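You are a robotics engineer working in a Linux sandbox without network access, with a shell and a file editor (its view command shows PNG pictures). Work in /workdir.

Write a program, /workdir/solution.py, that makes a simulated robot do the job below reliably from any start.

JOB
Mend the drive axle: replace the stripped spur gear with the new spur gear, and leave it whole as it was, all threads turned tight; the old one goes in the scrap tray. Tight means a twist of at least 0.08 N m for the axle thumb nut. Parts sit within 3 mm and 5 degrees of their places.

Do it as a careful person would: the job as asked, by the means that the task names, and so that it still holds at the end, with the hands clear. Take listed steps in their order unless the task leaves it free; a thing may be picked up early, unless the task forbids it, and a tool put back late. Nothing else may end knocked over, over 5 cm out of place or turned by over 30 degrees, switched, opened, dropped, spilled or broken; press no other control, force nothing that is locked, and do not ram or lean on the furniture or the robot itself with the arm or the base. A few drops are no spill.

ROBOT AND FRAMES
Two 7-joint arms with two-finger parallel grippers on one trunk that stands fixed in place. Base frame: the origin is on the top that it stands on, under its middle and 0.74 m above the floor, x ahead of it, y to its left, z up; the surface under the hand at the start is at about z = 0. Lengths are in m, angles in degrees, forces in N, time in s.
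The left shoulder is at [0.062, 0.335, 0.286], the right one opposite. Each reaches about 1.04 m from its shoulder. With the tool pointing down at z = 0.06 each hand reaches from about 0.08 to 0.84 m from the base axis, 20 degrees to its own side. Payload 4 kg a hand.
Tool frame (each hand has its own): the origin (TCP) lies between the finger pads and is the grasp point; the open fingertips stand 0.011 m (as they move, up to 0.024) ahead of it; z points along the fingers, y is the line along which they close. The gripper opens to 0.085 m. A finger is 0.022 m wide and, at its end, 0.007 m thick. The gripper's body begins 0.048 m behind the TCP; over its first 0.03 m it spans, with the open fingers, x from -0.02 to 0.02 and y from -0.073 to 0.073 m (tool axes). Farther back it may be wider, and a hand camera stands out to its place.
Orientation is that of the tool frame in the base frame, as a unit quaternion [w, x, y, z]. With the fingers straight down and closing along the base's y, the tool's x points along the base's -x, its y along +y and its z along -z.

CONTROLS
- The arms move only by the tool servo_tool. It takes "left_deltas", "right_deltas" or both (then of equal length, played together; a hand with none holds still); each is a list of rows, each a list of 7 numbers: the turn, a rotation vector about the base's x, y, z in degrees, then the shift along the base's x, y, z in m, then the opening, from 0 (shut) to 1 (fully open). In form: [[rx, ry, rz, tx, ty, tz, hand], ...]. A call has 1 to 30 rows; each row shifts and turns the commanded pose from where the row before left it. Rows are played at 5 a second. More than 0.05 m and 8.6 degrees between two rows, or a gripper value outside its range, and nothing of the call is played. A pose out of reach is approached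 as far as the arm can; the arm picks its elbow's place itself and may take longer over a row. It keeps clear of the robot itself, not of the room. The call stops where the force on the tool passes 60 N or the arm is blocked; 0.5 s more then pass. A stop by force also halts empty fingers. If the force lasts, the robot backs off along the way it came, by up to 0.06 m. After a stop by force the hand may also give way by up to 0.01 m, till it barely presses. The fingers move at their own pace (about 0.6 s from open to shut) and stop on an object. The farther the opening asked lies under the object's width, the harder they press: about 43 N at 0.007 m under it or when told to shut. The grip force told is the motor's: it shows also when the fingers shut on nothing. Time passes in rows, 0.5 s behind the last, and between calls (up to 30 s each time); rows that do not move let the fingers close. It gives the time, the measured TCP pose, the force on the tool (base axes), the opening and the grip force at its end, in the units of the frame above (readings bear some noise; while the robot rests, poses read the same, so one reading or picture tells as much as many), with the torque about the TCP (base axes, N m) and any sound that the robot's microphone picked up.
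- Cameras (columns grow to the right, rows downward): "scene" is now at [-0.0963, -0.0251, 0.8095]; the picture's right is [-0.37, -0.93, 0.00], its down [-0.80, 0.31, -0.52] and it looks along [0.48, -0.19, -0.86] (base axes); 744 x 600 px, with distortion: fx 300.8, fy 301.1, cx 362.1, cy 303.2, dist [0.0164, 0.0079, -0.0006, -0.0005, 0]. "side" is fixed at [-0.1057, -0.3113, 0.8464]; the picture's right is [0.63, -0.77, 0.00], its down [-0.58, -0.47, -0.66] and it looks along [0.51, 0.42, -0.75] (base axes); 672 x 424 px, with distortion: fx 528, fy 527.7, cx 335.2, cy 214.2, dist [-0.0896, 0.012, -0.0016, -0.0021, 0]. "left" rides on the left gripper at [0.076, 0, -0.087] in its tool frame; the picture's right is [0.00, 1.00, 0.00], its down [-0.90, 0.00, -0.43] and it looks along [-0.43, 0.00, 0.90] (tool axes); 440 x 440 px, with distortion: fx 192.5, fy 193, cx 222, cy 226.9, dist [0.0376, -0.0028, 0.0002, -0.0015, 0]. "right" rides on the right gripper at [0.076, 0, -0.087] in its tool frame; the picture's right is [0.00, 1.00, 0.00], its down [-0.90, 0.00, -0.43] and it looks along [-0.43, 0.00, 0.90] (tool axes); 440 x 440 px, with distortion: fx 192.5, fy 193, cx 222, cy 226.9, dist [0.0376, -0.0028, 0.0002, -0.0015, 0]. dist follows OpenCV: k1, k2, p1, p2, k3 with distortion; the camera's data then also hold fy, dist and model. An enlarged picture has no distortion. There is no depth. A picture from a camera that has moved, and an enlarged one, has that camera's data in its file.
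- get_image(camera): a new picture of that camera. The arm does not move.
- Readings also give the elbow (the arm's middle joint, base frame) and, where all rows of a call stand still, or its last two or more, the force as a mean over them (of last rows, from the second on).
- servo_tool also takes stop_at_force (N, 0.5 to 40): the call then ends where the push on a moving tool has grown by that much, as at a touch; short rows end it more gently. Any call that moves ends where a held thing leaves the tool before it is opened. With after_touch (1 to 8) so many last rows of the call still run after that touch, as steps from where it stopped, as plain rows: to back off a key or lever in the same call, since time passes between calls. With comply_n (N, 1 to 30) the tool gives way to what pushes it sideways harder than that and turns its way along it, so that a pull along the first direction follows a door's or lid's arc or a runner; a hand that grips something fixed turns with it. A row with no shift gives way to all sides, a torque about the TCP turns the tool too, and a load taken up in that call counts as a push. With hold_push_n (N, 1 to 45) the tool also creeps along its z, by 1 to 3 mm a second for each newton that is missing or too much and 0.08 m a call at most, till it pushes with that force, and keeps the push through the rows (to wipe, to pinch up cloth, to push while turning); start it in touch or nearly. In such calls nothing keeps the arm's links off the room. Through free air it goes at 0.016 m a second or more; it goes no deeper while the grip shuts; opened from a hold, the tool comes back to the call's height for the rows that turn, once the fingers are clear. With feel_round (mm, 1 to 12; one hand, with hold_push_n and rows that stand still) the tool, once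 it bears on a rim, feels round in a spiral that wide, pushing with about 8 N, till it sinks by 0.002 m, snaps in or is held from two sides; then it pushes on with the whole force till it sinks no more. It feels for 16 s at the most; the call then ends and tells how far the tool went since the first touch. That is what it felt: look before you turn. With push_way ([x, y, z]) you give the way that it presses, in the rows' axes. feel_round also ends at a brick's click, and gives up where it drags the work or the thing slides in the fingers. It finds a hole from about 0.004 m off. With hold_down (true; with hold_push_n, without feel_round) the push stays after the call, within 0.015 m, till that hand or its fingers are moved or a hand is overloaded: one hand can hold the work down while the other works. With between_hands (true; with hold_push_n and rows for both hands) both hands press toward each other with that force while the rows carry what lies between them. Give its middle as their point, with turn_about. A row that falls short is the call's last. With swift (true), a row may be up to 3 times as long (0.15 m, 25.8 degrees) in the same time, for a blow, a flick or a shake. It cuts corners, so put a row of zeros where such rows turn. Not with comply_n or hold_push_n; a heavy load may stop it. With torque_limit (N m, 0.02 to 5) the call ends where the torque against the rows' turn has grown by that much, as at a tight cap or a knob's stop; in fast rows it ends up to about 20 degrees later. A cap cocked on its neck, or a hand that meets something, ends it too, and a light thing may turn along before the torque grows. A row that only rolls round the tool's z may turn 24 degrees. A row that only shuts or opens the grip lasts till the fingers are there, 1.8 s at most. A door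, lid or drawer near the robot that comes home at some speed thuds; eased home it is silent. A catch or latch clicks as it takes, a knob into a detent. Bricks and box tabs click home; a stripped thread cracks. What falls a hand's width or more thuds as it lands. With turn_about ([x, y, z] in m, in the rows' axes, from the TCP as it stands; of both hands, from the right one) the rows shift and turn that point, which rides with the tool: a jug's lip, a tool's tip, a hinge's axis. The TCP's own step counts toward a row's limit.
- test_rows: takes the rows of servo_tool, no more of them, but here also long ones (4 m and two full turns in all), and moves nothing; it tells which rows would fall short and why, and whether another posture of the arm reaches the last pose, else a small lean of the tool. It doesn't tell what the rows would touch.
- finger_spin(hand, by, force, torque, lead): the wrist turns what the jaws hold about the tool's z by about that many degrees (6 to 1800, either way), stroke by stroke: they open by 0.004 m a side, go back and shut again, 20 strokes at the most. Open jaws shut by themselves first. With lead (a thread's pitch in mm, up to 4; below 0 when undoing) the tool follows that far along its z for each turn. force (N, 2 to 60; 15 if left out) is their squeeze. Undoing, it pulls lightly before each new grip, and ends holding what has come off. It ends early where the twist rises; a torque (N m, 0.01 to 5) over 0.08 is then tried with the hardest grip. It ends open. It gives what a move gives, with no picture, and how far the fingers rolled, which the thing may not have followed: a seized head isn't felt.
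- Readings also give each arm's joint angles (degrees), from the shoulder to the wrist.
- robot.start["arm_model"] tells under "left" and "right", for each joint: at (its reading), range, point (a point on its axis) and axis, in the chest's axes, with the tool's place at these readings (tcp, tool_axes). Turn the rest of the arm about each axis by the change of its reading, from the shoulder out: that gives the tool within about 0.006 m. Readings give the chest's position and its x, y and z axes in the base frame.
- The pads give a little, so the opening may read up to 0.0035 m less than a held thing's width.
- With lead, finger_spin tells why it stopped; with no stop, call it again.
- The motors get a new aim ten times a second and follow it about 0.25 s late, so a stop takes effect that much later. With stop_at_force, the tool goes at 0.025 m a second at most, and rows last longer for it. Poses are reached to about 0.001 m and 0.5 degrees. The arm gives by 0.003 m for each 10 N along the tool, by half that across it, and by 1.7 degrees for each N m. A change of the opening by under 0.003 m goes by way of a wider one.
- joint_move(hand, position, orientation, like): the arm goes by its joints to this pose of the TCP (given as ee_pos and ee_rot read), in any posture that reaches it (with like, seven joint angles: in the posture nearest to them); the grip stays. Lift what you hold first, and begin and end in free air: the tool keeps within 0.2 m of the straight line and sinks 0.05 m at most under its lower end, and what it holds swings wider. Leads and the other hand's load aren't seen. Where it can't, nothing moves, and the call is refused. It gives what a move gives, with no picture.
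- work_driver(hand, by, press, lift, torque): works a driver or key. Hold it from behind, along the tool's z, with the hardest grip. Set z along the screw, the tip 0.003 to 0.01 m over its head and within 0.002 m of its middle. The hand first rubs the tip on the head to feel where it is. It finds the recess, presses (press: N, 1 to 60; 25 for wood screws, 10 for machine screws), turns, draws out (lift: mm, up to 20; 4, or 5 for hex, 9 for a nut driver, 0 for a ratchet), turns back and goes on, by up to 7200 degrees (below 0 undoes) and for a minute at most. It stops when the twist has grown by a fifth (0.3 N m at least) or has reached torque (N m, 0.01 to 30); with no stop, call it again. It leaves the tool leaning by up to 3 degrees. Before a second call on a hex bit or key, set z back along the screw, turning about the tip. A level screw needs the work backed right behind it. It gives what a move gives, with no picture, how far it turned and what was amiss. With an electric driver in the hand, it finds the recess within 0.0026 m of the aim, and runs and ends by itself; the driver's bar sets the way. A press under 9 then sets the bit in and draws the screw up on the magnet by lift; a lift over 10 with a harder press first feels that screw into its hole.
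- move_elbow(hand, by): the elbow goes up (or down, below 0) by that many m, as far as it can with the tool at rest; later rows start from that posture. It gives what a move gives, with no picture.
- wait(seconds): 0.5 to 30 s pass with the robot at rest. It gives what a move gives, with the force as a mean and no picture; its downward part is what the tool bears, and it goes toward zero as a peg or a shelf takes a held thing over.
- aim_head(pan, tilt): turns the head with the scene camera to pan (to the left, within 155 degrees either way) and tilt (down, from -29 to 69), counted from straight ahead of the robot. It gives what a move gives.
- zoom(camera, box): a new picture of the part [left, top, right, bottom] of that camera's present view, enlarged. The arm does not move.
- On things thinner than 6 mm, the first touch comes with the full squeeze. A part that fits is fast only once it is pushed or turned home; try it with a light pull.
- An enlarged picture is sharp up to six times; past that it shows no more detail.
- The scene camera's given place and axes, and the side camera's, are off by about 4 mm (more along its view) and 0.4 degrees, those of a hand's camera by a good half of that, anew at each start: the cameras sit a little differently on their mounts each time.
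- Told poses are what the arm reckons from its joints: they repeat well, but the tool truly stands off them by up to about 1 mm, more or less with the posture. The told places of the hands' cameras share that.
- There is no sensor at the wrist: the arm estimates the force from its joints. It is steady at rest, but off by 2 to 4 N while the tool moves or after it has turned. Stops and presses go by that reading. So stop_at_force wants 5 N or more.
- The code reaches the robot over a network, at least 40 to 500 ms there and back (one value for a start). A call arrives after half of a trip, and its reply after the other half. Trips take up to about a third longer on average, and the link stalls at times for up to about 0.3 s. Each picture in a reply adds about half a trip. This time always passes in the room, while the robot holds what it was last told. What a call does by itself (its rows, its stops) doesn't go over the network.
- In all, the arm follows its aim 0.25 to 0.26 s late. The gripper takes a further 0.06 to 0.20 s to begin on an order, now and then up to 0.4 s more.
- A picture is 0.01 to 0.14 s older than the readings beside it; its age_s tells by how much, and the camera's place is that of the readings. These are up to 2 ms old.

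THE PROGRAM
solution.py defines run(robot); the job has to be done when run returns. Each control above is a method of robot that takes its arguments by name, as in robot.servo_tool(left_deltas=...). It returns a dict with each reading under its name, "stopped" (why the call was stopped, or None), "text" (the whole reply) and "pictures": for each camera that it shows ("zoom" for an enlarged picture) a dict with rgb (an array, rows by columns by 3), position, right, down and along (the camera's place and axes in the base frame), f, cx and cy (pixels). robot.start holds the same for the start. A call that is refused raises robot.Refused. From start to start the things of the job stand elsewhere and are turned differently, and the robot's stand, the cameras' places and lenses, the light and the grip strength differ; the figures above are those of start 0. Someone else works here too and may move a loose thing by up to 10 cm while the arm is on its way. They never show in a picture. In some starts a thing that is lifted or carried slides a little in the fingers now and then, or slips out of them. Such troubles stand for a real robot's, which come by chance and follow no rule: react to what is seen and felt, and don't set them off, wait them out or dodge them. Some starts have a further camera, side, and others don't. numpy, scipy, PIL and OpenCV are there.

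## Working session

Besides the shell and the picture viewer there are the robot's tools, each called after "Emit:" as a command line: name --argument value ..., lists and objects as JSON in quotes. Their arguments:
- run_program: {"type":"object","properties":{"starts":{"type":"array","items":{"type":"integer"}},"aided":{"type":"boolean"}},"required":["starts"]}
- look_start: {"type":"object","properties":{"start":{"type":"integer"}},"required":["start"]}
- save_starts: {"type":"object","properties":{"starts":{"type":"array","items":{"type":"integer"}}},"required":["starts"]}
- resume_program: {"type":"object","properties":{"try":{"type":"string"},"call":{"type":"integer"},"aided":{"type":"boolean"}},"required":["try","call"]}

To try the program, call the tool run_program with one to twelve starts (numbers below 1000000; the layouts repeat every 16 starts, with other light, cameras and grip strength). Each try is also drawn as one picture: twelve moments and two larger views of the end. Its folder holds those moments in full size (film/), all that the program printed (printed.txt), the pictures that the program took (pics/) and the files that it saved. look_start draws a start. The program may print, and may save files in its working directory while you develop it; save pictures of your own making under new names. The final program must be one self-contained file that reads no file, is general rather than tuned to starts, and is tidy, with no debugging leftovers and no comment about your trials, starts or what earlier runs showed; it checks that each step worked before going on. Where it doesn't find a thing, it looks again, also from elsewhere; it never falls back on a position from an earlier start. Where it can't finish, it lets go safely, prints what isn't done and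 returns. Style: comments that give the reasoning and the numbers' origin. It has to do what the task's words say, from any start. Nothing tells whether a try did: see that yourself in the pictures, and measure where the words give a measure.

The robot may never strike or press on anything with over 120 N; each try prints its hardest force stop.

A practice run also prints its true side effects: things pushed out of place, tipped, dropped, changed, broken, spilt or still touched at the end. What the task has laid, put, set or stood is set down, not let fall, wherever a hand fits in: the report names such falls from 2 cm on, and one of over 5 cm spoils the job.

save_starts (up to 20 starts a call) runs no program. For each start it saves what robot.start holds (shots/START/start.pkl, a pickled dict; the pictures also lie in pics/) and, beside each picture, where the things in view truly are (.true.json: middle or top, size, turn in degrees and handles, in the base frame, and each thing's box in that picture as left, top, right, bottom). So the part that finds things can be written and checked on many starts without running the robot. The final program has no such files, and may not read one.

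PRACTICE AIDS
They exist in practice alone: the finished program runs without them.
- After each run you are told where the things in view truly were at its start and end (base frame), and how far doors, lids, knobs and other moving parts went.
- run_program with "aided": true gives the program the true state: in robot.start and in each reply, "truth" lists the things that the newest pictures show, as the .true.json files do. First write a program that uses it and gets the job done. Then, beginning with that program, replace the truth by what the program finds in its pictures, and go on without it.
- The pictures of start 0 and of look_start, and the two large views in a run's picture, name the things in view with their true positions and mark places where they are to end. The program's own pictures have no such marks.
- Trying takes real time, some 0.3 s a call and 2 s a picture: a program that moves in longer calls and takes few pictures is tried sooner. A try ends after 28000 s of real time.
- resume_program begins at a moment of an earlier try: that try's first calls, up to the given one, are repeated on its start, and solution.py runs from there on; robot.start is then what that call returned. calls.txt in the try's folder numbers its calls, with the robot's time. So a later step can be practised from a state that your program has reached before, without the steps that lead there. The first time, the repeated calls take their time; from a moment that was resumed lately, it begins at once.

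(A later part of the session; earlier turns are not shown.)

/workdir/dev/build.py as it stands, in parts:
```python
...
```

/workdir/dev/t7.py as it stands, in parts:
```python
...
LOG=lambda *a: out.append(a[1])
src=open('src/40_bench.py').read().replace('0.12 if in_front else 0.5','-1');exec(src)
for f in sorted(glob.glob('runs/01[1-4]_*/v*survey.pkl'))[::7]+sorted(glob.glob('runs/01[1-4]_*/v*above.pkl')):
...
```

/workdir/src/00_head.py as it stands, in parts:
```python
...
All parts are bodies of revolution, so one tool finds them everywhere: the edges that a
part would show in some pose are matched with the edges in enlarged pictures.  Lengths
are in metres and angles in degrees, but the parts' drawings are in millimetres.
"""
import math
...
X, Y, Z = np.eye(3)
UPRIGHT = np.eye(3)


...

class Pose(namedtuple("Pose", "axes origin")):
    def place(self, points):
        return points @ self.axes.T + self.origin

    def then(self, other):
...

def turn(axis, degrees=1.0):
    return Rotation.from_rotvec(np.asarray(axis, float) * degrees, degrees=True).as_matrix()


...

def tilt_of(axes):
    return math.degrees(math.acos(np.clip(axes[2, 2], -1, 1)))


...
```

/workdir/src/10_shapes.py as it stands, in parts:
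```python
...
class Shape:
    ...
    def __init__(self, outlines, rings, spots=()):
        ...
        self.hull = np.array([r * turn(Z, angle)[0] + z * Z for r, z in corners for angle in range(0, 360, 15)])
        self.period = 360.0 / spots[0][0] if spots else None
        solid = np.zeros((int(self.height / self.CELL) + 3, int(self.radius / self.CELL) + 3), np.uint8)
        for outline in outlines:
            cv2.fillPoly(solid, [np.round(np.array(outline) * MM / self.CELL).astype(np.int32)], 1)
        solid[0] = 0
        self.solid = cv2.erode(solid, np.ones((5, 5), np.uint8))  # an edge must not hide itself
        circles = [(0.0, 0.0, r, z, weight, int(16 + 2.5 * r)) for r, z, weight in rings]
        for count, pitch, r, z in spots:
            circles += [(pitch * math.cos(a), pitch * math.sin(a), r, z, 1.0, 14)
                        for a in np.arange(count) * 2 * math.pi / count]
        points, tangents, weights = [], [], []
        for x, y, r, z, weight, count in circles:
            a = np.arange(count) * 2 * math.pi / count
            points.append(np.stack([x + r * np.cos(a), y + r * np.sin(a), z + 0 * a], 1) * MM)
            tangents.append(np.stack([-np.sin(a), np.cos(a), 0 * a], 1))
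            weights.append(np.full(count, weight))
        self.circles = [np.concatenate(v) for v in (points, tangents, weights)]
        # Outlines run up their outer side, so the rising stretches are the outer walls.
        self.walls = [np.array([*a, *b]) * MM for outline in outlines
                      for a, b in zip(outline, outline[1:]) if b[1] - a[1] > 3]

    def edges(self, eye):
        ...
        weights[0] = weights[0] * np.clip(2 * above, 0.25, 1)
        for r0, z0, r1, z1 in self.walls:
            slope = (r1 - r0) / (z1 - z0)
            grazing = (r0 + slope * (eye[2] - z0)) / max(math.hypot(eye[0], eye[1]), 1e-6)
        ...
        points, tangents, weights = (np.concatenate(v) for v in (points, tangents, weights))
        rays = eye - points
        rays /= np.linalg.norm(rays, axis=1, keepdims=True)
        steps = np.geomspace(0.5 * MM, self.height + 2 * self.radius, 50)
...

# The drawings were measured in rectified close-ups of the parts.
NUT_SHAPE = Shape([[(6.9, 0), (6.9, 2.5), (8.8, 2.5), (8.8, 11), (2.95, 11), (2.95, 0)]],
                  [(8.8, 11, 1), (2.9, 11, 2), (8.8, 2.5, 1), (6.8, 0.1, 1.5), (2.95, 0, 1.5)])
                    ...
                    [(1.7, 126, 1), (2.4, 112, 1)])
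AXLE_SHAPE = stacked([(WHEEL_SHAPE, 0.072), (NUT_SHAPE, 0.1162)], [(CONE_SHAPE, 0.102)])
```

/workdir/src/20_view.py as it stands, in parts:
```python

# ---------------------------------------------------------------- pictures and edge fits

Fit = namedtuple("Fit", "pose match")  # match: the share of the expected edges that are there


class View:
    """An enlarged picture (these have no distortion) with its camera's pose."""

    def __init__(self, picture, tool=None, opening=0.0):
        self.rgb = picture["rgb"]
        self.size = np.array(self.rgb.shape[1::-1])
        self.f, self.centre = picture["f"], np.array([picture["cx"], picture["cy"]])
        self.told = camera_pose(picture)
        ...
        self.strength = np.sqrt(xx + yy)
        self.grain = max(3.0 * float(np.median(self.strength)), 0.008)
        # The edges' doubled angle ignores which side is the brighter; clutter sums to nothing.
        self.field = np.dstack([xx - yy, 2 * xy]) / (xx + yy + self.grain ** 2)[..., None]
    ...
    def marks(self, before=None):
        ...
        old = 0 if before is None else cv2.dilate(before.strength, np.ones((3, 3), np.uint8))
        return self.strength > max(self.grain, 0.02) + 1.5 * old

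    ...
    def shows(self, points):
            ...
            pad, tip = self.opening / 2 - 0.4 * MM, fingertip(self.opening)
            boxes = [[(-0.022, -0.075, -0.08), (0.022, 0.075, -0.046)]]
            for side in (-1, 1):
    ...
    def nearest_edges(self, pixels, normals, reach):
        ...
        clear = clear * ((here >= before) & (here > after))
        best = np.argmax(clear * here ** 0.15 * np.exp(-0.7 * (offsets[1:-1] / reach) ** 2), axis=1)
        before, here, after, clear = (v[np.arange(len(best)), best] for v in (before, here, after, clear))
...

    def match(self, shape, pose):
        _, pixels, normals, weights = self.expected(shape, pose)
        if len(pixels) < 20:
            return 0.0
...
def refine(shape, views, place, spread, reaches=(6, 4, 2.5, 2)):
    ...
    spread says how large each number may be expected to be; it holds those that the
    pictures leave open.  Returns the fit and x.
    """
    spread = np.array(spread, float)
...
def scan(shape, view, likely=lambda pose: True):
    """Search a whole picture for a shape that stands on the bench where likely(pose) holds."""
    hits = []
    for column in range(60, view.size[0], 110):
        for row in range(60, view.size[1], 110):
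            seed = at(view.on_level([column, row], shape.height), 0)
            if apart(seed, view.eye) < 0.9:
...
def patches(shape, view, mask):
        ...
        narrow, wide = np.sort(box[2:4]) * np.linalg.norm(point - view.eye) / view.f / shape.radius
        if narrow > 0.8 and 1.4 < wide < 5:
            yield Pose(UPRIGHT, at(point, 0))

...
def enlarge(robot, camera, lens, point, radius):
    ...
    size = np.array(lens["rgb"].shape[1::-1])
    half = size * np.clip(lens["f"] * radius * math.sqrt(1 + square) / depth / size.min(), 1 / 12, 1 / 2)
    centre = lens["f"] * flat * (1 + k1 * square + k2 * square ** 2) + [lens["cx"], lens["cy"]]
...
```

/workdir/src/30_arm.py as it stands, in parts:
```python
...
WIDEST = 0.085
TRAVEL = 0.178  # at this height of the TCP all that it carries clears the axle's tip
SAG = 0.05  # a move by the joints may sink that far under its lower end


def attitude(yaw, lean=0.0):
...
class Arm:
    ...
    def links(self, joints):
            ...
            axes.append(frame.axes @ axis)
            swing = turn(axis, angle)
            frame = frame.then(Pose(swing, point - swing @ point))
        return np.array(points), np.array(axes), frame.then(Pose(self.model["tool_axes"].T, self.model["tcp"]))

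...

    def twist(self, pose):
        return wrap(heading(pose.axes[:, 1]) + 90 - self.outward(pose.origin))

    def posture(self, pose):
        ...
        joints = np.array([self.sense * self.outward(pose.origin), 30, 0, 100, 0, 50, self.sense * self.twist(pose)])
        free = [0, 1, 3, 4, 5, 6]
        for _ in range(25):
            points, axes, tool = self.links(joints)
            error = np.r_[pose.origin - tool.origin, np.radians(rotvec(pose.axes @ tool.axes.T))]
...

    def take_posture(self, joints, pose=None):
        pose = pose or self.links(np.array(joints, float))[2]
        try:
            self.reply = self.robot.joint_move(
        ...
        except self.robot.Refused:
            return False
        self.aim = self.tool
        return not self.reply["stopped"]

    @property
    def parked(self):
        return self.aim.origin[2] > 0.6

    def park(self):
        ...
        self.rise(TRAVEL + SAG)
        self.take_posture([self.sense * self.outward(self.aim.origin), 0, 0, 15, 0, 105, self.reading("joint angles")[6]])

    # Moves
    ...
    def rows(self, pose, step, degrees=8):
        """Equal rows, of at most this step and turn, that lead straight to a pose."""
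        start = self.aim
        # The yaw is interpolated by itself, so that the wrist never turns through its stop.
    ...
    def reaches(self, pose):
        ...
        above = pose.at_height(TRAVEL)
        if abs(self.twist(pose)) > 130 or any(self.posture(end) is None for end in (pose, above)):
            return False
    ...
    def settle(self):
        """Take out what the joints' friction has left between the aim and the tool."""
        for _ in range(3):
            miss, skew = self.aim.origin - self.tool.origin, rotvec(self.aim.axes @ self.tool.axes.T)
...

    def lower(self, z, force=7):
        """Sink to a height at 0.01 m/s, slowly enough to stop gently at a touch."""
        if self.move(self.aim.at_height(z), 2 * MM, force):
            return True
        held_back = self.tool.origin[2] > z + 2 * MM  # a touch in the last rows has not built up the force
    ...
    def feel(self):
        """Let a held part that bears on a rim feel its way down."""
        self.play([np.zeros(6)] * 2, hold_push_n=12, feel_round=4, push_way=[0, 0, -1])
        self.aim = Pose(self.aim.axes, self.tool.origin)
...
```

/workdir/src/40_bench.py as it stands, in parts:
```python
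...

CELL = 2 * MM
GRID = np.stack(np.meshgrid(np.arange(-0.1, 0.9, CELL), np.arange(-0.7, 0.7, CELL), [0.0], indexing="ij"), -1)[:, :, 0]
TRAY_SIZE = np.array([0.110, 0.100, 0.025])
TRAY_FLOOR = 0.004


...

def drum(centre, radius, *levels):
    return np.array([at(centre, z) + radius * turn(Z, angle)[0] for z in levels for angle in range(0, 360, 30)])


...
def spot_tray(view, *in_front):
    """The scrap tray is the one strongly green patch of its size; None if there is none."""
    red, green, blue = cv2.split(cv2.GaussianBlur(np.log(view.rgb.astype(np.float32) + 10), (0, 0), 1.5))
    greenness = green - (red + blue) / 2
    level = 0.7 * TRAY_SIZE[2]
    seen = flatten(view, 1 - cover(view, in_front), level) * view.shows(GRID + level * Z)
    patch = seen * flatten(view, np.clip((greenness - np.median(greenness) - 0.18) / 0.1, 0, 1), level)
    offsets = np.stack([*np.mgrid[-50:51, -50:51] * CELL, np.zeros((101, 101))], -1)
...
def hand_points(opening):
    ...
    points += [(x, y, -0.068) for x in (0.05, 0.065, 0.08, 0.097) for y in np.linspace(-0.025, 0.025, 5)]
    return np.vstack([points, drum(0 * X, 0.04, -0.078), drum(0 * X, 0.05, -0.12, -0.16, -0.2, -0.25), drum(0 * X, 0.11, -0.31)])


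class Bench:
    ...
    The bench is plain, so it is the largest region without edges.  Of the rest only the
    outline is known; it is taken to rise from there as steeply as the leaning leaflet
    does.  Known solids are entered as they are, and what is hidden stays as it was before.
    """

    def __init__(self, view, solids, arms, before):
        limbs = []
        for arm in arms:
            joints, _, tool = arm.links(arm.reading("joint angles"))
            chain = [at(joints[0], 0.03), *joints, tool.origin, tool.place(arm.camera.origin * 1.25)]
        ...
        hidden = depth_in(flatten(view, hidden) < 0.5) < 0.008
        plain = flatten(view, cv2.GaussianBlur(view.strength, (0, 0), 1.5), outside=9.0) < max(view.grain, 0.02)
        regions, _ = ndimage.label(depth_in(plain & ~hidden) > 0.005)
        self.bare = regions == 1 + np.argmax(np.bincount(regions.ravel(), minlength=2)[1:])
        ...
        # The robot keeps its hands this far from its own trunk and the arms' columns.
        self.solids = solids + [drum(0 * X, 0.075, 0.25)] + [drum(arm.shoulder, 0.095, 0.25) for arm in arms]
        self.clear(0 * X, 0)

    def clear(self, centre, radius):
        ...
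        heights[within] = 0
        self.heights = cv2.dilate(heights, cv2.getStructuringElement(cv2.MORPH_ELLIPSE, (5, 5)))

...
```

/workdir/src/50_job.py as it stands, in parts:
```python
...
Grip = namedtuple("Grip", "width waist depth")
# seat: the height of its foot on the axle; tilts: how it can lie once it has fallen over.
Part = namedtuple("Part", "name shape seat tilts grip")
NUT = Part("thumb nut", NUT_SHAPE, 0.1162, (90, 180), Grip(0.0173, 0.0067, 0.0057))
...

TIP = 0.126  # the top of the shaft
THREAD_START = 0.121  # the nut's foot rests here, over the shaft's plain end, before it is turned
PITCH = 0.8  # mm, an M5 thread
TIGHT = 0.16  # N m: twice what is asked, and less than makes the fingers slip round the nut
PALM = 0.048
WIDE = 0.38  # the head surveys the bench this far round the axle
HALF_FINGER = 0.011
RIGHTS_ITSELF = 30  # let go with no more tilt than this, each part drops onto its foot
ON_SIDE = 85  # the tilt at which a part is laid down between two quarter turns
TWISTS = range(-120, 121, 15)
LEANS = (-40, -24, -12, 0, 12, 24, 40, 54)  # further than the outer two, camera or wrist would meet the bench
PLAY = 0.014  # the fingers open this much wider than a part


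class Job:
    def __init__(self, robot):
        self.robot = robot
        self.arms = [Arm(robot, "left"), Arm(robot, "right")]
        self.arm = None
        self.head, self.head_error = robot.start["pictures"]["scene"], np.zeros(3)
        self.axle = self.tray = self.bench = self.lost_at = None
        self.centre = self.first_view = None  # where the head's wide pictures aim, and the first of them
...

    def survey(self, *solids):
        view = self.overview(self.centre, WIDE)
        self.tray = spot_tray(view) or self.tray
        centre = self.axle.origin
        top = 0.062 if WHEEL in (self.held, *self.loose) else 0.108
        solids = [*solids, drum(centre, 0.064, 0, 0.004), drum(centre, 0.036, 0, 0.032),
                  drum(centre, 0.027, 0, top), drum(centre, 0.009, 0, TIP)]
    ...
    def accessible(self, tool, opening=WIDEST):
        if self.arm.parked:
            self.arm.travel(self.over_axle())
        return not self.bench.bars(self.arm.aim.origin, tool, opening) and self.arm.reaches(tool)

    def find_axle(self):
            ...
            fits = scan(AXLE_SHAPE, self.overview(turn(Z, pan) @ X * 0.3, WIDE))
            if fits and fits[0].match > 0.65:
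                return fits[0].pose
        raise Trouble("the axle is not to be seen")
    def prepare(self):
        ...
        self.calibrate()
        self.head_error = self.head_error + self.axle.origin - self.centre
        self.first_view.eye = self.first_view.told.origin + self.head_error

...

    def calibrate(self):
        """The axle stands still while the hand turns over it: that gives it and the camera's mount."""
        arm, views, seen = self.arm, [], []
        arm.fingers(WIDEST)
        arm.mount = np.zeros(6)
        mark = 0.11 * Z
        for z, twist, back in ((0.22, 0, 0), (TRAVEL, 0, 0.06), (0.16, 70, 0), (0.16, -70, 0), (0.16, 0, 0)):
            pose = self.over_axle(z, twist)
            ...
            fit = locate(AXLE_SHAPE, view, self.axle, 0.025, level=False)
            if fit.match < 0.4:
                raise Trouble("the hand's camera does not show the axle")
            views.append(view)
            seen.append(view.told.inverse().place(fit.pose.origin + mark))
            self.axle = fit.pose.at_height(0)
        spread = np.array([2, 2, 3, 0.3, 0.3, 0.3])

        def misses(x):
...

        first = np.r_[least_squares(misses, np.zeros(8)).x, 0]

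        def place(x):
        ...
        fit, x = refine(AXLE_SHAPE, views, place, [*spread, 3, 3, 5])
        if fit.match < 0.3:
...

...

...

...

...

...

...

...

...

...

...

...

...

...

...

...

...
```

```bash
cd /workdir; cp -r src dev/src_018; cat dev/ed.py; cat > /tmp/t1.py <<'E'
import sys; sys.path.insert(0,'dev')
from ed import ed
ed('00_head.py',
'''part would show in some pose are matched with the edges in enlarged pictures.  Lengths
are in metres and angles in degrees, but the parts' drawings are in millimetres.
''','''part would show in some pose are matched with the edges in enlarged pictures.  Only the
sizes of things are known beforehand; where they stand comes from the pictures.

Each step ends with a check, by sight or by touch, and can be begun again from whatever
state a mishap has left: a part that slipped out or was moved is looked for and fetched.

Lengths are in metres and angles in degrees, but the parts' drawings are in millimetres.
''',
'''class Pose(namedtuple("Pose", "axes origin")):
''','''class Pose(namedtuple("Pose", "axes origin")):
    """A frame: its axes, as the columns of a matrix, and its origin."""

''',
'''def turn(axis, degrees=1.0):
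''','''def turn(axis, degrees=1.0):
    """The matrix of a turn about a unit axis, or of a rotation vector given alone."""
''',
'''def tilt_of(axes):
''','''def tilt_of(axes):
    """The angle of a frame's z from straight up."""
''')
ed('10_shapes.py',
'''        self.period = 360.0 / spots[0][0] if spots else None
        solid = np.zeros((int(self.height / self.CELL) + 3, int(self.radius / self.CELL) + 3), np.uint8)
        for outline in outlines:
            cv2.fillPoly(solid, [np.round(np.array(outline) * MM / self.CELL).astype(np.int32)], 1)
        solid[0] = 0
        self.solid = cv2.erode(solid, np.ones((5, 5), np.uint8))  # an edge must not hide itself
        circles = [(0.0, 0.0, r, z, weight, int(16 + 2.5 * r)) for r, z, weight in rings]
        for count, pitch, r, z in spots:
''','''        self.period = 360.0 / spots[0][0] if spots else None
        self.solid, self.circles = self.cross_section(), self.circle_points()
        # Outlines run up their outer side, so the rising stretches are the outer walls.
        self.walls = [np.array([*a, *b]) * MM for outline in outlines
                      for a, b in zip(outline, outline[1:]) if b[1] - a[1] > 3]

    def cross_section(self):
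        """The material on a grid of height by radius, pared by 0.2 mm so that no edge hides itself."""
        solid = np.zeros((int(self.height / self.CELL) + 3, int(self.radius / self.CELL) + 3), np.uint8)
        for outline in self.outlines:
            cv2.fillPoly(solid, [np.round(np.array(outline) * MM / self.CELL).astype(np.int32)], 1)
        solid[0] = 0
        return cv2.erode(solid, np.ones((5, 5), np.uint8))

    def circle_points(self):
        """Points along the rings and spots, 1 to 2 mm apart, with their tangents and weights."""
        circles = [(0.0, 0.0, r, z, weight, int(16 + 2.5 * r)) for r, z, weight in self.rings]
        for count, pitch, r, z in self.spots:
''',
'''        self.circles = [np.concatenate(v) for v in (points, tangents, weights)]
        # Outlines run up their outer side, so the rising stretches are the outer walls.
        self.walls = [np.array([*a, *b]) * MM for outline in outlines
                      for a, b in zip(outline, outline[1:]) if b[1] - a[1] > 3]
''','''        return [np.concatenate(v) for v in (points, tangents, weights)]
''',
'''        for r0, z0, r1, z1 in self.walls:
''','''        # Each wall adds the two lines along which the sight grazes it.
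        for r0, z0, r1, z1 in self.walls:
''',
'''        rays = eye - points
''','''        # A point is hidden if its ray to the eye passes through material.
        rays = eye - points
''',
'''# The drawings were measured in rectified close-ups of the parts.
''','''# The drawings are measured from rectified close-ups; sharp edges weigh more than rounded ones.
''',
'''AXLE_SHAPE = stacked(''','''# What shows of the whole axle from above, with the parts at their heights over the bench.
AXLE_SHAPE = stacked(''')
ed('20_view.py',
'''
# ---------------------------------------------------------------- pictures and edge fits

Fit = namedtuple("Fit", "pose match")  # match: the share of the expected edges that are there
''','''

# ---------------------------------------------------------------- pictures and edge fits

# match: the share of the expected edges that are there.  It is 0.7 to 0.9 for a part in plain
# view and 0.2 to 0.4 for chance edges; the wider the search, the better chance can do.
Fit = namedtuple("Fit", "pose match")
MATCH_ANYWHERE = 0.7
MATCH_NEARBY = 0.48
MATCH_IN_HAND = 0.35  # the fingers shade it, and the grip already tells that it is there
FAINTEST_EDGE = 0.02  # a change of brightness by 2 % a pixel; shadows' borders are softer
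''',
'''        self.grain = max(3.0 * float(np.median(self.strength)), 0.008)
''','''        self.grain = max(3.0 * float(np.median(self.strength)), 0.008)  # most pixels show only noise
''',
'''max(self.grain, 0.02) + 1.5 * old''','''max(self.grain, FAINTEST_EDGE) + 1.5 * old''',
'''            boxes = [[(-0.022''','''            # The gripper's body, then each pad and its linkage, all a little oversize.
            boxes = [[(-0.022''',
'''        best = np.argmax(clear * here''','''        # Of several edges a nearer one is preferred, and a stronger one only slightly.
        best = np.argmax(clear * here''',
'''    def match(self, shape, pose):
''','''    def match(self, shape, pose):
        """The share of the shape's edges that the picture shows within a pixel."""
''',
'''    pictures leave open.  Returns the fit and x.
''','''    pictures leave open.  The edges are sought anew within each of the narrowing reaches
    (pixels).  Returns the fit and x.
''',
'''    """Search a whole picture for a shape that stands on the bench where likely(pose) holds."""
''','''    """Search a whole picture for a shape that stands on the bench where likely(pose) holds.

    Within a tile of 110 pixels the perspective hardly changes, so one sweep serves each.
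    """
''',
'''        if narrow > 0.8 and 1.4 < wide < 5:
''','''        if narrow > 0.8 and 1.4 < wide < 5:  # in radii; its shadow may add to the patch
''',
'''    half = size * np.clip(''','''    # The box is given in the distorted view; more than six times enlarged, it gains nothing.
    half = size * np.clip(''')
ed('30_arm.py',
'''TRAVEL = 0.178  # at this height of the TCP all that it carries clears the axle's tip
''','''TRAVEL = 0.178  # a part hangs up to 0.035 m under the TCP, and so clears the axle's tip by 0.017 m
''',
'''SAG = 0.05  # a move by the joints may sink that far under its lower end
''','''SAG = 0.05  # a move by the joints may sink that far under its lower end
TOUCH = 7  # N; the force is misread by up to 4 N while the tool moves
''',
'''            swing = turn(axis, angle)
            frame = frame.then(Pose(swing, point - swing @ point))
''','''            rotation = turn(axis, angle)
            frame = frame.then(Pose(rotation, point - rotation @ point))
''',
'''    def twist(self, pose):
''','''    def twist(self, pose):
        """How far a pose has the last joint turned from that middle."""
''',
'''        free = [0, 1, 3, 4, 5, 6]
        for _ in range(25):
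''','''        free = [0, 1, 3, 4, 5, 6]  # the third joint would swing the elbow sideways
        for _ in range(25):  # Newton's method, from a half-bent arm on
''',
'''    def take_posture(self, joints, pose=None):
''','''    def take_posture(self, joints, pose=None):
        """Go by the joints.  A posture is only a convenience: refused, the arm stays as it is."""
''',
'''            return False
        self.aim = self.tool
        return not self.reply["stopped"]
''','''            return
        self.aim = self.tool
''',
'''        return self.aim.origin[2] > 0.6
''','''        return self.aim.origin[2] > 0.6  # parked, the TCP is at about 0.85 m; at work, under 0.3 m
''',
'''        self.take_posture([self.sense * self.outward(self.aim.origin), 0, 0, 15, 0, 105, self.reading("joint angles")[6]])
''','''        first, last = self.sense * self.outward(self.aim.origin), self.reading("joint angles")[6]
        self.take_posture([first, 0, 0, 15, 0, 105, last])
''',
'''        """Equal rows, of at most this step and turn, that lead straight to a pose."""
''','''        """Equal rows, of at most this step and turn (8.6 is allowed), that lead straight to a pose."""
''',
'''        if abs(self.twist(pose)) > 130 or''','''        # The last joint turns by 175 degrees either way; 45 are kept for the elbow's drift.
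        if abs(self.twist(pose)) > 130 or''',
'''        """Take out what the joints' friction has left between the aim and the tool."""
''','''        """A pose is reached to 1 mm, but a bore clears the shaft by 0.35 mm: take out the rest."""
''',
'''    def lower(self, z, force=7):
        """Sink to a height at 0.01 m/s, slowly enough to stop gently at a touch."""
        if self.move(self.aim.at_height(z), 2 * MM, force):
''','''    def lower(self, z):
        """Sink to a height, and tell whether a touch came first.  At 0.01 m/s a stop is 2.5 mm late."""
        if self.move(self.aim.at_height(z), 2 * MM, TOUCH):
''',
'''        """Let a held part that bears on a rim feel its way down."""
''','''        """Let a held part that bears on a rim feel its way down; a hole is found from 4 mm off."""
''')
ed('40_bench.py',
'''CELL = 2 * MM
GRID = np.stack(np.meshgrid(np.arange(-0.1, 0.9, CELL), np.arange(-0.7, 0.7, CELL), [0.0], indexing="ij"), -1)[:, :, 0]
TRAY_SIZE = np.array([0.110, 0.100, 0.025])
TRAY_FLOOR = 0.004
''','''# Points on the bench top, as far round the robot as the hands work.
CELL = 2 * MM
GRID = np.stack(np.meshgrid(np.arange(-0.1, 0.9, CELL), np.arange(-0.7, 0.7, CELL), [0.0], indexing="ij"), -1)[:, :, 0]
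# The scrap tray's outer measures, and the thickness of its floor.
TRAY_SIZE = np.array([0.110, 0.100, 0.025])
TRAY_FLOOR = 0.004
''',
'''def drum(centre, radius, *levels):
''','''def drum(centre, radius, *levels):
    """Points round an upright cylinder, at these heights."""
''',
'''    """The scrap tray is the one strongly green patch of its size; None if there is none."""
''','''    """The scrap tray is the one strongly green patch of its size; None if there is none.

    Its outline scores 1 if it is full of green and has none round it, as a green mat would.
    Solids in front of it count neither way, so with those a lower score must do.
    """
''',
'''    level = 0.7 * TRAY_SIZE[2]
''','''    level = 0.7 * TRAY_SIZE[2]  # its outline is mostly the rim, partly the foot
''',
'''    patch = seen * flatten(''','''    # Green means 20 to 30 % more of it than the picture's own colour cast has.
    patch = seen * flatten(''',
'''    return np.vstack([points, drum(0 * X, 0.04, -0.078), drum(0 * X, 0.05, -0.12, -0.16, -0.2, -0.25), drum(0 * X, 0.11, -0.31)])
''','''    wrist = [drum(ZERO, 0.04, -0.078), drum(ZERO, 0.05, -0.12, -0.16, -0.2, -0.25), drum(ZERO, 0.11, -0.31)]
    return np.vstack([points, *wrist])
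''',
'''    outline is known; it is taken to rise from there as steeply as the leaning leaflet
    does.  Known solids are entered as they are, and what is hidden stays as it was before.
''','''    outline is known; it is taken to rise from there as steeply as the leaning leaflet does,
    2.5 in 1.  Known solids are entered as they are, and what is hidden stays as it was before.
''',
'''        for arm in arms:
            joints''','''        for arm in arms:  # an arm is up to 0.12 m thick
            joints''',
'''        plain = flatten(view, cv2.GaussianBlur(view.strength, (0, 0), 1.5), outside=9.0) < max(view.grain, 0.02)
''','''        edginess = flatten(view, cv2.GaussianBlur(view.strength, (0, 0), 1.5), outside=9.0)
        plain = edginess < max(view.grain, FAINTEST_EDGE)
        # Keeping 5 mm off all edges closes the gaps in faint outlines.
''',
'''[drum(0 * X, 0.075, 0.25)]''','''[drum(ZERO, 0.075, 0.25)]''',
'''self.clear(0 * X, 0)''','''self.clear(ZERO, 0)''',
'''        self.heights = cv2.dilate(heights,''','''        # All is grown by the 4 mm that the head's camera may be off.
        self.heights = cv2.dilate(heights,''')
ed('00_head.py','''UPRIGHT = np.eye(3)
''','''ZERO = np.zeros(3)
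UPRIGHT = np.eye(3)
''')
E
grep -n "take_posture\|\.lower(" src/*.py; python /tmp/t1.py
```

```text
def ed(f,*pairs):
    f='/workdir/src/'+f if '/' not in f else f
    s=open(f).read()
    for a,b in zip(pairs[::2],pairs[1::2]):
        assert s.count(a)==1,(s.count(a),a)
        s=s.replace(a,b)
    open(f,'w').write(s)
src/30_arm.py:87:    def take_posture(self, joints, pose=None):
src/30_arm.py:105:        self.take_posture([self.sense * self.outward(self.aim.origin), 0, 0, 15, 0, 105, self.reading("joint angles")[6]])
src/30_arm.py:188:            self.take_posture(joints, high)
src/30_arm.py:194:            self.take_posture(joints, high)
src/50_job.py:269:        if arm.lower(tool.origin[2]) and arm.aim.origin[2] > tool.origin[2] + 4 * MM:
src/50_job.py:417:        if not arm.lower(tool.origin[2] - 0.012) or arm.aim.origin[2] > tool.origin[2] + 0.012:
src/50_job.py:512:            arm.lower(max(lowest, arm.tool.origin[2] + level - 6 * MM - self.carried().origin[2]))
```

```bash
cd /workdir; cat > /tmp/t2.py <<'E'
import sys; sys.path.insert(0,'dev')
from ed import ed
ed('30_arm.py',"a part hangs up to 0.035 m under the TCP, and so clears the axle's tip by 0.017 m","a part hangs about 0.03 m under the TCP, and so clears the axle's tip by 0.02 m")
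ed('50_job.py',
'''# seat: the height of its foot on the axle; tilts: how it can lie once it has fallen over.
''','''# seat: the height of its foot on the axle, which the drawings add up to;
# tilts: how it can lie once it has fallen over, on its side or on two of its rims.
''',
'''TIP = 0.126  # the top of the shaft
THREAD_START = 0.121  # the nut's foot rests here, over the shaft's plain end, before it is turned
PITCH = 0.8  # mm, an M5 thread
TIGHT = 0.16  # N m: twice what is asked, and less than makes the fingers slip round the nut
PALM = 0.048
WIDE = 0.38  # the head surveys the bench this far round the axle
HALF_FINGER = 0.011
RIGHTS_ITSELF = 30  # let go with no more tilt than this, each part drops onto its foot
ON_SIDE = 85  # the tilt at which a part is laid down between two quarter turns
TWISTS = range(-120, 121, 15)
LEANS = (-40, -24, -12, 0, 12, 24, 40, 54)  # further than the outer two, camera or wrist would meet the bench
PLAY = 0.014  # the fingers open this much wider than a part


class Job:
    def __init__(self, robot):
''','''TIP = SHAFT_SHAPE.height
PITCH = 0.8  # mm, an M5 thread
THREAD_START = NUT.seat + 6 * PITCH * MM  # the nut rests here, six turns up, before it is turned
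TOLERANCE = 3 * MM  # how near its place the job wants a part
TIGHT = 0.16  # N m: twice what is asked, and less than makes the fingers slip round the nut
PALM = 0.048  # the gripper's body begins this far behind the TCP
HALF_FINGER = 0.011
PLAY = 0.014  # the fingers open this much wider than a part
WIDE = 0.38  # the head surveys the bench this far round the axle
RIGHTS_ITSELF = 30  # let go on its rim with no more tilt than this, each part tips onto its foot
ON_SIDE = 85  # the tilt at which a part is laid down between two quarter turns
TWISTS = range(-120, 121, 15)
LEANS = (-40, -24, -12, 0, 12, 24, 40, 54)  # further than the outer two, camera or wrist would meet the bench


def from_afar(part):
    return FAR_GEAR_SHAPE if part.shape is GEAR_SHAPE else part.shape


def lean_of(up):
    """The lean at which this direction, given in the tool's axes, points up."""
    return math.degrees(math.atan2(up[0], -up[2]))


def feasible(lean):
    return float(np.clip(lean, LEANS[0], LEANS[-1]))


def grasp(grip, pose, yaw, lean=0.0, floor=-1.0):
    """The tool's pose for gripping a part, with no corner of a finger under the height floor."""
    axes = attitude(yaw, lean)
    waist = pose.place(grip.waist * Z)
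    sine, cosine, room = abs(axes[2, 0]), -axes[2, 2], waist[2] - floor
    # Short of room, first reach less deep, then take the part nearer to the pads' low corner.
    depth = min(grip.depth, max((room - HALF_FINGER * sine) / cosine, 2.5 * MM))
    aside = np.clip(HALF_FINGER - (room - depth * cosine) / sine, 0, HALF_FINGER - 2 * MM) if lean else 0.0
    tips = waist + depth * axes[:, 2] + math.copysign(aside, lean) * axes[:, 0]
    tips[2] = max(tips[2], floor + HALF_FINGER * sine)
    return Pose(axes, tips - fingertip(grip.width) * axes[:, 2])


def rests(part, point):
    """The ways a part can lie at a point: upright, fallen over in any direction, or upside down."""
    ways = [pose.axes for pose in spins(part.shape, Pose(UPRIGHT, point), 5)]
    ways += [turn(Z, yaw) @ turn(Y, tilt) for tilt in part.tilts for yaw in range(0, 360, 15 if tilt < 180 else 360)]
    return [resting(part.shape, axes, point) for axes in ways]


def has_colour(part, view, pose):
    """Whether a wide picture has the part's colour there, judged against the bench's grey.

    The nut is red, the hub purple, the wheel black and yellow, the cone bare metal;
    the new gear is light and the stripped one dark.
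    """
    mask = cover(view, [pose.place(part.shape.hull)])
    if not mask.any():
        return False
    bench = np.median(view.rgb[::8, ::8], axis=(0, 1))
    red, green, blue = (np.median(view.rgb[mask > 0], axis=0) + 5) / (bench + 5)
    grey = max(red, green, blue) < 1.5 * min(red, green, blue)
    return {NUT: red > 1.8 * max(green, blue), HUB: blue > 1.4 * green, WHEEL: blue < 0.5, CONE: grey,
            NEW_GEAR: grey and green > 0.7, OLD_GEAR: green < 0.7}[part]


class Job:
    """What is known of the bench and the parts, and the steps of the work."""

    def __init__(self, robot):
''',
'''        self.arm = None
        self.head, self.head_error = robot.start["pictures"]["scene"], np.zeros(3)
''','''        self.arm = None  # the one that does the work
        self.head, self.head_error = robot.start["pictures"]["scene"], ZERO
''',
'''    def survey(self, *solids):
''','''    def survey(self, *solids):
        """Map the bench anew from the head's picture, with these solids on it besides axle and tray."""
''',
'''        top = 0.062 if WHEEL in (self.held, *self.loose) else 0.108
''','''        top = 2 * MM + (HUB.seat if WHEEL in (self.held, *self.loose) else WHEEL.seat + WHEEL_SHAPE.height)
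        # The clamp's plate and its body, the wide parts on the axle, and the slim ones.
''',
'''        if self.arm.parked:
            self.arm.travel(self.over_axle())
''','''        if self.arm.parked:  # ways are tested from the posture that the arm is in
            self.arm.travel(self.over_axle())
''',
'''            if fits and fits[0].match > 0.65:
''','''            if fits and fits[0].match > MATCH_ANYWHERE - 0.05:  # the black foam's edges are faint
''',
'''        self.head_error = self.head_error + self.axle.origin - self.centre
''','''        # The close look tells how far off the head's camera is.
        self.head_error = self.head_error + self.axle.origin - self.centre
''',
'''    def calibrate(self):
        """The axle stands still while the hand turns over it: that gives it and the camera's mount."""
        arm, views, seen = self.arm, [], []
        arm.fingers(WIDEST)
        arm.mount = np.zeros(6)
        mark = 0.11 * Z
        for z, twist, back in''','''    def circle_axle(self, mark):
        """Pictures of the axle from five sides, each with where it has a mark on the axle in its own axes."""
        arm = self.arm
        arm.fingers(WIDEST)
        for z, twist, back in''',
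'''            if fit.match < 0.4:
                raise Trouble("the hand's camera does not show the axle")
            views.append(view)
            seen.append(view.told.inverse().place(fit.pose.origin + mark))
            self.axle = fit.pose.at_height(0)
        spread = np.array([2, 2, 3, 0.3, 0.3, 0.3])
''','''            if fit.match < 0.4:  # no better than chance
                raise Trouble("the hand's camera does not show the axle")
            self.axle = fit.pose.at_height(0)
            yield view, view.told.inverse().place(fit.pose.origin + mark)

    def calibrate(self):
        """The axle stands still while the hand turns over it: that gives it and the camera's mount."""
        arm, mark = self.arm, 0.11 * Z
        arm.mount = np.zeros(6)
        views, seen = zip(*self.circle_axle(mark))
        spread = np.array([2, 2, 3, 0.3, 0.3, 0.3])  # by so many mm and degrees a hand's camera may be off
''',
'''        first = np.r_[least_squares(misses, np.zeros(8)).x, 0]
''','''        # First the marks are brought together, then the edges of all the pictures at once.
        first = np.r_[least_squares(misses, np.zeros(8)).x, 0]
''',
'''        if fit.match < 0.3:
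''','''        if fit.match < 0.3:  # the arm's own error, up to 1 mm, keeps them from agreeing fully
''',
'''        lift = self.lift_of(view, fit.pose.origin + (part.seat + part.shape.height) * Z) - part.seat - part.shape.height
        LOG("on_axle", part.name, round(fit.match, 2), (fit.pose.origin - self.axle.origin) / MM, round(lift / MM, 2))
        return Pose(fit.pose.axes, at(self.axle.origin, part.seat + lift)) if fit.match > 0.48 else None

    def lift_of(self, view, point):
        """The height at which the line of sight to a point passes the axle."""
''','''        top = self.height_of(view, fit.pose.origin + (part.seat + part.shape.height) * Z)
        LOG("on_axle", part.name, round(fit.match, 2), (fit.pose.origin - self.axle.origin) / MM, round((top - part.seat - part.shape.height) / MM, 2))
        return Pose(fit.pose.axes, at(self.axle.origin, top - part.shape.height)) if fit.match > MATCH_NEARBY else None

    def height_of(self, view, point):
        """The height at which the line of sight to a point passes the axle; it is surer than the depth."""
''',
'''            def likely(pose):  # further off lie the small parts of other jobs
''','''            def likely(pose):  # far from the axle, a small thing rather belongs to another job
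''',
'''if match > 0.7]''','''if match > MATCH_ANYWHERE]''',
'''        laid = at(self.loose[part].axes[:, 2], 0) if part in self.loose else 0 * X
''','''        laid = at(self.loose[part].axes[:, 2], 0) if part in self.loose else ZERO
''',
'''        return fit.pose if fit.match > 0.48 else None
''','''        return fit.pose if fit.match > MATCH_NEARBY else None
''',
'''        """The first pose of the cheapest plan (cost, tool poses) that has room and is within reach."""
        arm, known = self.arm, {}
''','''        """The first pose of the cheapest plan (cost, tool poses) that has room and is within reach.

        A cost of 1 is worth 1 mm of crowding; the map errs on the safe side by about 8 mm.
        """
        arm, known = self.arm, {}
''',
'''        costs = {id(tool): tool for _, tools in plans for tool in tools}
        costs = {key: cost(tool) for key, tool in costs.items()}
''','''        distinct = {id(tool): tool for _, tools in plans for tool in tools}
        costs = {key: cost(tool) for key, tool in distinct.items()}
''',
'''    def grip(self, part, pose, grip):
        self.arm.fingers(grip.width - 0.01)
''','''    def grip(self, part, pose, grip):
        """Shut the fingers on a part; the opening tells whether they have it."""
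        self.arm.fingers(grip.width - 0.01)  # 7 mm under its width gives the full squeeze
''',
'''        seen = fit.match > 0.35
''','''        seen = fit.match > MATCH_IN_HAND
''',
'''        self.square = seen and tilt_of(self.hold.axes) > 168
''','''        self.square = seen and tilt_of(self.hold.axes) > 168  # over the axle the hand can lean by 12 degrees
''',
'''            tool = self.gear_grasp(part, pose) if part.shape is GEAR_SHAPE else grasp(part.grip, pose, arm.outward(pose.origin))
''','''            tool = (self.gear_grasp(part, pose) if part.shape is GEAR_SHAPE
                    else grasp(part.grip, pose, arm.outward(pose.origin)))
''',
'''        if 5 < tilt < 175:
''','''        if 5 < tilt < 175:  # the fingers must close across its axis
''',
'''                short = abs(needed - np.clip(needed, LEANS[0], LEANS[-1]))
''','''                short = abs(needed - feasible(needed))
''',
'''        self.descend(above.shifted((0.045 + shape.radius) * Z))
''','''        self.descend(above.shifted((0.045 + shape.radius) * Z))  # clear of it, however it lies
''',
'''        self.descend(tool.shifted(0.036 * Z))
''','''        self.descend(tool.shifted(0.036 * Z))  # even the wheel may have been moved there meanwhile
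''',
'''        cost = 30 * (distances''','''        # Wanted: 0.035 m round the part for the fingers, 0.09 m for the gripper's body, an easy reach.
        cost = 30 * (distances''',
'''        on_side = abs(needed - np.clip(needed, LEANS[0], LEANS[-1])) > RIGHTS_ITSELF + 5
        lean = np.clip(needed - on_side * math.copysign(ON_SIDE, needed), LEANS[0], LEANS[-1])
''','''        on_side = abs(needed - feasible(needed)) > RIGHTS_ITSELF + 5
        lean = feasible(needed - on_side * math.copysign(ON_SIDE, needed))
''',
'''        out = turn(Z, self.arm.outward(middle)) @ X * MM
        return [(abs(off) + shift / 3, [self.laying(part, hold, middle + shift * out, twist, lean_of(hold.axes[:, 2]) + off)])
''','''        out, flat = turn(Z, self.arm.outward(middle)) @ X * MM, lean_of(hold.axes[:, 2])
        return [(abs(off) + shift / 3, [self.laying(part, hold, middle + shift * out, twist, flat + off)])
''',
'''    def scrapped(self):
''','''    def scrapped(self):
        """Whether a look from above shows a gear flat on the tray's floor."""
''',
'''fit.match > 0.45 and''','''fit.match > MATCH_NEARBY and''',
'''        for _ in range(2):
            self.check_hold()
''','''        for _ in range(2):  # the second look catches a slide during the first correction
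            self.check_hold()
''',
'''        for _ in range(5):
            arm.lower(''','''        for _ in range(5):  # it may catch on the tip, the shaft's shoulder or the part beneath
            arm.lower(''',
'''        return pose is not None and pose.origin[2] < level + 2.5 * MM
''','''        return pose is not None and pose.origin[2] < level + TOLERANCE
''',
'''        """Turn the nut (it has about six turns of thread) till it comes away in the fingers."""
''','''        """Turn the nut till it comes away in the fingers, centring them anew every 2.5 turns."""
''',
'''pose.origin[2] > NUT.seat + 1.5 * MM:''','''pose.origin[2] > NUT.seat + TOLERANCE / 2:''',
'''    def persist(self, step, *parts):
''','''    def persist(self, step, *parts):
        """Do a step, with up to five further attempts; these avoid the poses that have failed."""
''',
'''    def withdraw(self):
''','''    def withdraw(self):
        """Put down what is still held, and raise the hand clear of the work."""
''')
s=open('src/50_job.py').read()
i=s.rindex('def from_afar(part)'); j=s.index('def run(robot)')
s=s[:i]+'''def run(robot):
    job = Job(robot)
    steps = job.steps()
    try:
        while steps:
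            LOG("=====", steps[0][0])
            job.persist(*steps[0][1:])
            steps.pop(0)
        print("The axle is mended and the stripped gear lies in the scrap tray.")
    except Exception as fault:  # whatever it is, the hand must still let go safely
        print(f"Stopped: {fault}. Not done: {'; '.join(step[0] for step in steps)}.")
        LOG(traceback.format_exc())
    try:
        job.persist(job.withdraw)
    except (Trouble, robot.Refused) as trouble:
        print(f"The hand is not clear: {trouble}.")
'''
open('src/50_job.py','w').write(s)
E
python /tmp/t2.py && python dev/build.py final && awk 'length>120{print FILENAME": "FNR": "length}' solution.py; grep -n "LOG\|trial\|start [0-9]" solution.py; python -c "
import solution as s; print(s.TIP,s.THREAD_START)"; ls runs/018_start24/*study*.png | head -20
```

```text
1501 lines
0.126 0.121
runs/018_start24/v190_study.png
runs/018_start24/v195_study.png
runs/018_start24/v225_study.png
runs/018_start24/v230_study.png
runs/018_start24/v263_study.png
runs/018_start24/v268_study.png
runs/018_start24/v300_study.png
runs/018_start24/v305_study.png
runs/018_start24/v341_study.png
runs/018_start24/v346_study.png
runs/018_start24/v381_study.png
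runs/018_start24/v386_study.png
```

```bash
cd /workdir; r=runs/018_start24; python dev/mont.py /tmp/m.png 3 s=300 $r/v190_study.png $r/v263_study.png $r/v300_study.png $r/v341_study.png $r/v381_study.png $(ls $r/*scrapped.png | head -1); cat dev/p.py | head -30; cat dev/probe_drop.py; ls runs/018_start17/state*
```

```text
DROPS=[(CONE,40,0.03),(HUB,50,0.03),(WHEEL,50,0.005),(NEW_GEAR,30,0.05)]
_steps3=Job.steps
def _drop(j,part,lean,z):
    a=j.arm
    if j.held is None:
        pose=j.loose[part];j.survey(pose.place(part.shape.hull));j.bench.clear(pose.origin,0.04)
        tool=j.choose([(0,[grasp(part.grip,pose,a.outward(pose.origin)+t,-40,part.grip.waist-part.grip.depth)]) for t in TWISTS],part.grip.width+PLAY)
        a.fingers(part.grip.width+PLAY);a.travel(tool);j.reach_down(tool,part.shape.height+4*MM);j.grip(part,pose,part.grip);a.rise()
    tool=j.choose([(c,[j.laying(part,j.hold,spot,t,lean).shifted(z*Z)]) for c,spot in j.free_spots(0.04,8) for t in TWISTS],0.06)
    a.travel(tool);j.descend(tool);a.fingers(a.opening+0.02);j.held=None;j.lost_at=a.tool;a.rest();a.rest();LOG('DROPPED',part.name,a.tool.origin)
def _right(j,part):
    for _ in range(6):
        j.fetch(part);sq=j.square
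        j.set_aside(part)
        if sq: return
def _steps4(j):
    _steps3(j);out=[]
    for p,l,z in DROPS: out+=[('drop '+p.name,lambda *a:_drop(j,*a),p,l,z),('right '+p.name,lambda p:_right(j,p),p)]
    return out
Job.steps=_steps4
runs/018_start17/state01_call24.py
runs/018_start17/state02_call24.py
runs/018_start17/state03_call83.py
runs/018_start17/state04_call106.py
runs/018_start17/state05_call129.py
runs/018_start17/state06_call151.py
runs/018_start17/state07_call187.py
runs/018_start17/state08_call228.py
runs/018_start17/state09_call268.py
runs/018_start17/state10_call305.py
runs/018_start17/state11_call341.py
runs/018_start17/state12_call430.py
runs/018_start17/state13_call434.py
```

View /tmp/m.png

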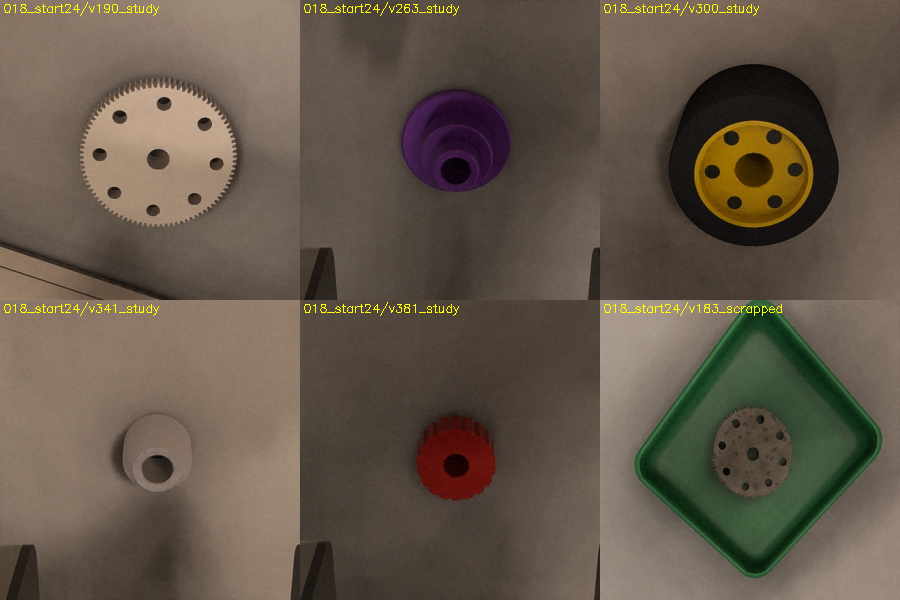

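```bash
cd /workdir; cat > dev/probe_move.py <<'E'
_mount=Job.mount;_seen=set();_tp=Job.tray_plans
_OFF={NEW_GEAR:0.07,HUB:0.025,WHEEL:0.03,CONE:0.09,NUT:0.018}
def _mount2(j,part):
    if part not in _seen:
        _seen.add(part);p=j.loose[part];j.survey()
        c=[p.shifted(turn(Z,a)@X*_OFF[part]) for a in range(0,360,30)]
        j.loose[part]=max(c,key=lambda q:min(j.bench.room[cells(q.origin)],0.04)-0.1*apart(q.origin,j.axle.origin))
        LOG('SHIFTED',part.name,p.origin,j.loose[part].origin)
    return _mount(j,part)
Job.mount=_mount2
def _tp2(j,part,hold):
    if j.held and 'tray' not in _seen:
        _seen.add('tray');j.tray=j.tray.shifted(np.array([0.04,-0.05,0]));LOG('SHIFTED tray')
    return _tp(j,part,hold)
Job.tray_plans=_tp2
E
python dev/build.py dev/probe_move.py
```

```text
1605 lines
```

Emit:
run_program --starts '[2,4]' --aided true

```text
start 2: the program ran to its end; ended at 1133 s after 500 calls; force stops 0; side effects: none; picture: runs/020_start2/film.png
truly, at the start (base frame, m): new spur gear middle [0.282, -0.051, 0.005], turned -91.0 degrees; foam wheel middle [0.277, -0.12, 0.089], turned -90.0 degrees; thrust cone middle [0.277, -0.12, 0.109], turned -90.0 degrees; axle thumb nut middle [0.277, -0.12, 0.122], turned -90.0 degrees; stripped spur gear middle [0.277, -0.12, 0.055], turned -90.0 degrees; scrap top [0.28, -0.235, 0.004], turned -19.0 degrees; drive axle leaflet middle [0.508, 0.003, 0.133], turned -85.0 degrees; scrap tray middle [0.28, -0.235, 0.013], turned -19.0 degrees
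truly, at the end (base frame, m): new spur gear middle [0.277, -0.12, 0.055], turned -89.0 degrees; foam wheel middle [0.276, -0.12, 0.089], turned -90.0 degrees; thrust cone middle [0.277, -0.12, 0.109], turned -91.0 degrees; axle thumb nut middle [0.277, -0.12, 0.122], turned -155.0 degrees; stripped spur gear middle [0.282, -0.236, 0.009], turned -3.0 degrees; scrap top [0.28, -0.235, 0.004], turned -19.0 degrees; scrap tray middle [0.28, -0.235, 0.013], turned -19.0 degrees; drive axle leaflet middle [0.508, 0.003, 0.133], turned -85.0 degrees
The axle is mended and the stripped gear lies in the scrap tray.

start 4: the program ran to its end; ended at 1145 s after 488 calls; force stops 0; side effects: none; picture: runs/020_start4/film.png
truly, at the start (base frame, m): new spur gear middle [0.46, -0.146, 0.005], turned -131.0 degrees; foam wheel middle [0.377, -0.12, 0.089], turned -90.0 degrees; thrust cone middle [0.377, -0.12, 0.109], turned -90.0 degrees; axle thumb nut middle [0.377, -0.12, 0.122], turned -90.0 degrees; stripped spur gear middle [0.377, -0.12, 0.055], turned -90.0 degrees; scrap top [0.397, 0.045, 0.004], turned -87.0 degrees; drive axle leaflet middle [0.624, -0.034, 0.133], turned -86.0 degrees; scrap tray middle [0.397, 0.045, 0.013], turned -87.0 degrees; upper wishbone middle [0.38, 0.246, 0.004], turned -94.0 degrees; cross brace middle [0.462, 0.27, 0.004], turned -85.0 degrees
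truly, at the end (base frame, m): new spur gear middle [0.377, -0.12, 0.055], turned -131.0 degrees; foam wheel middle [0.376, -0.12, 0.089], turned -90.0 degrees; thrust cone middle [0.377, -0.12, 0.109], turned -89.0 degrees; axle thumb nut middle [0.377, -0.12, 0.122], turned 156.0 degrees; stripped spur gear middle [0.394, 0.044, 0.009], turned -46.0 degrees; scrap top [0.397, 0.045, 0.004], turned -87.0 degrees; scrap tray middle [0.397, 0.045, 0.013], turned -87.0 degrees; upper wishbone middle [0.38, 0.246, 0.004], turned -94.0 degrees; lower wishbone middle [0.293, 0.276, 0.023], turned -87.0 degrees; cross brace middle [0.462, 0.27, 0.004], turned -85.0 degrees; drive axle leaflet middle [0.624, -0.034, 0.133], turned -86.0 degrees; right steering block middle [0.378, 0.336, 0.009], turned -95.0 degrees; riser block middle [0.292, 0.36, 0.004], turned -86.0 degrees; kingpin spring middle [0.452, 0.345, 0.006], turned -90.0 degrees; bumper plate middle [0.514, 0.305, 0.004], turned -93.0 degrees; thumb nut middle [0.277, 0.415, 0.006], turned -90.0 degrees
The axle is mended and the stripped gear lies in the scrap tray.
```

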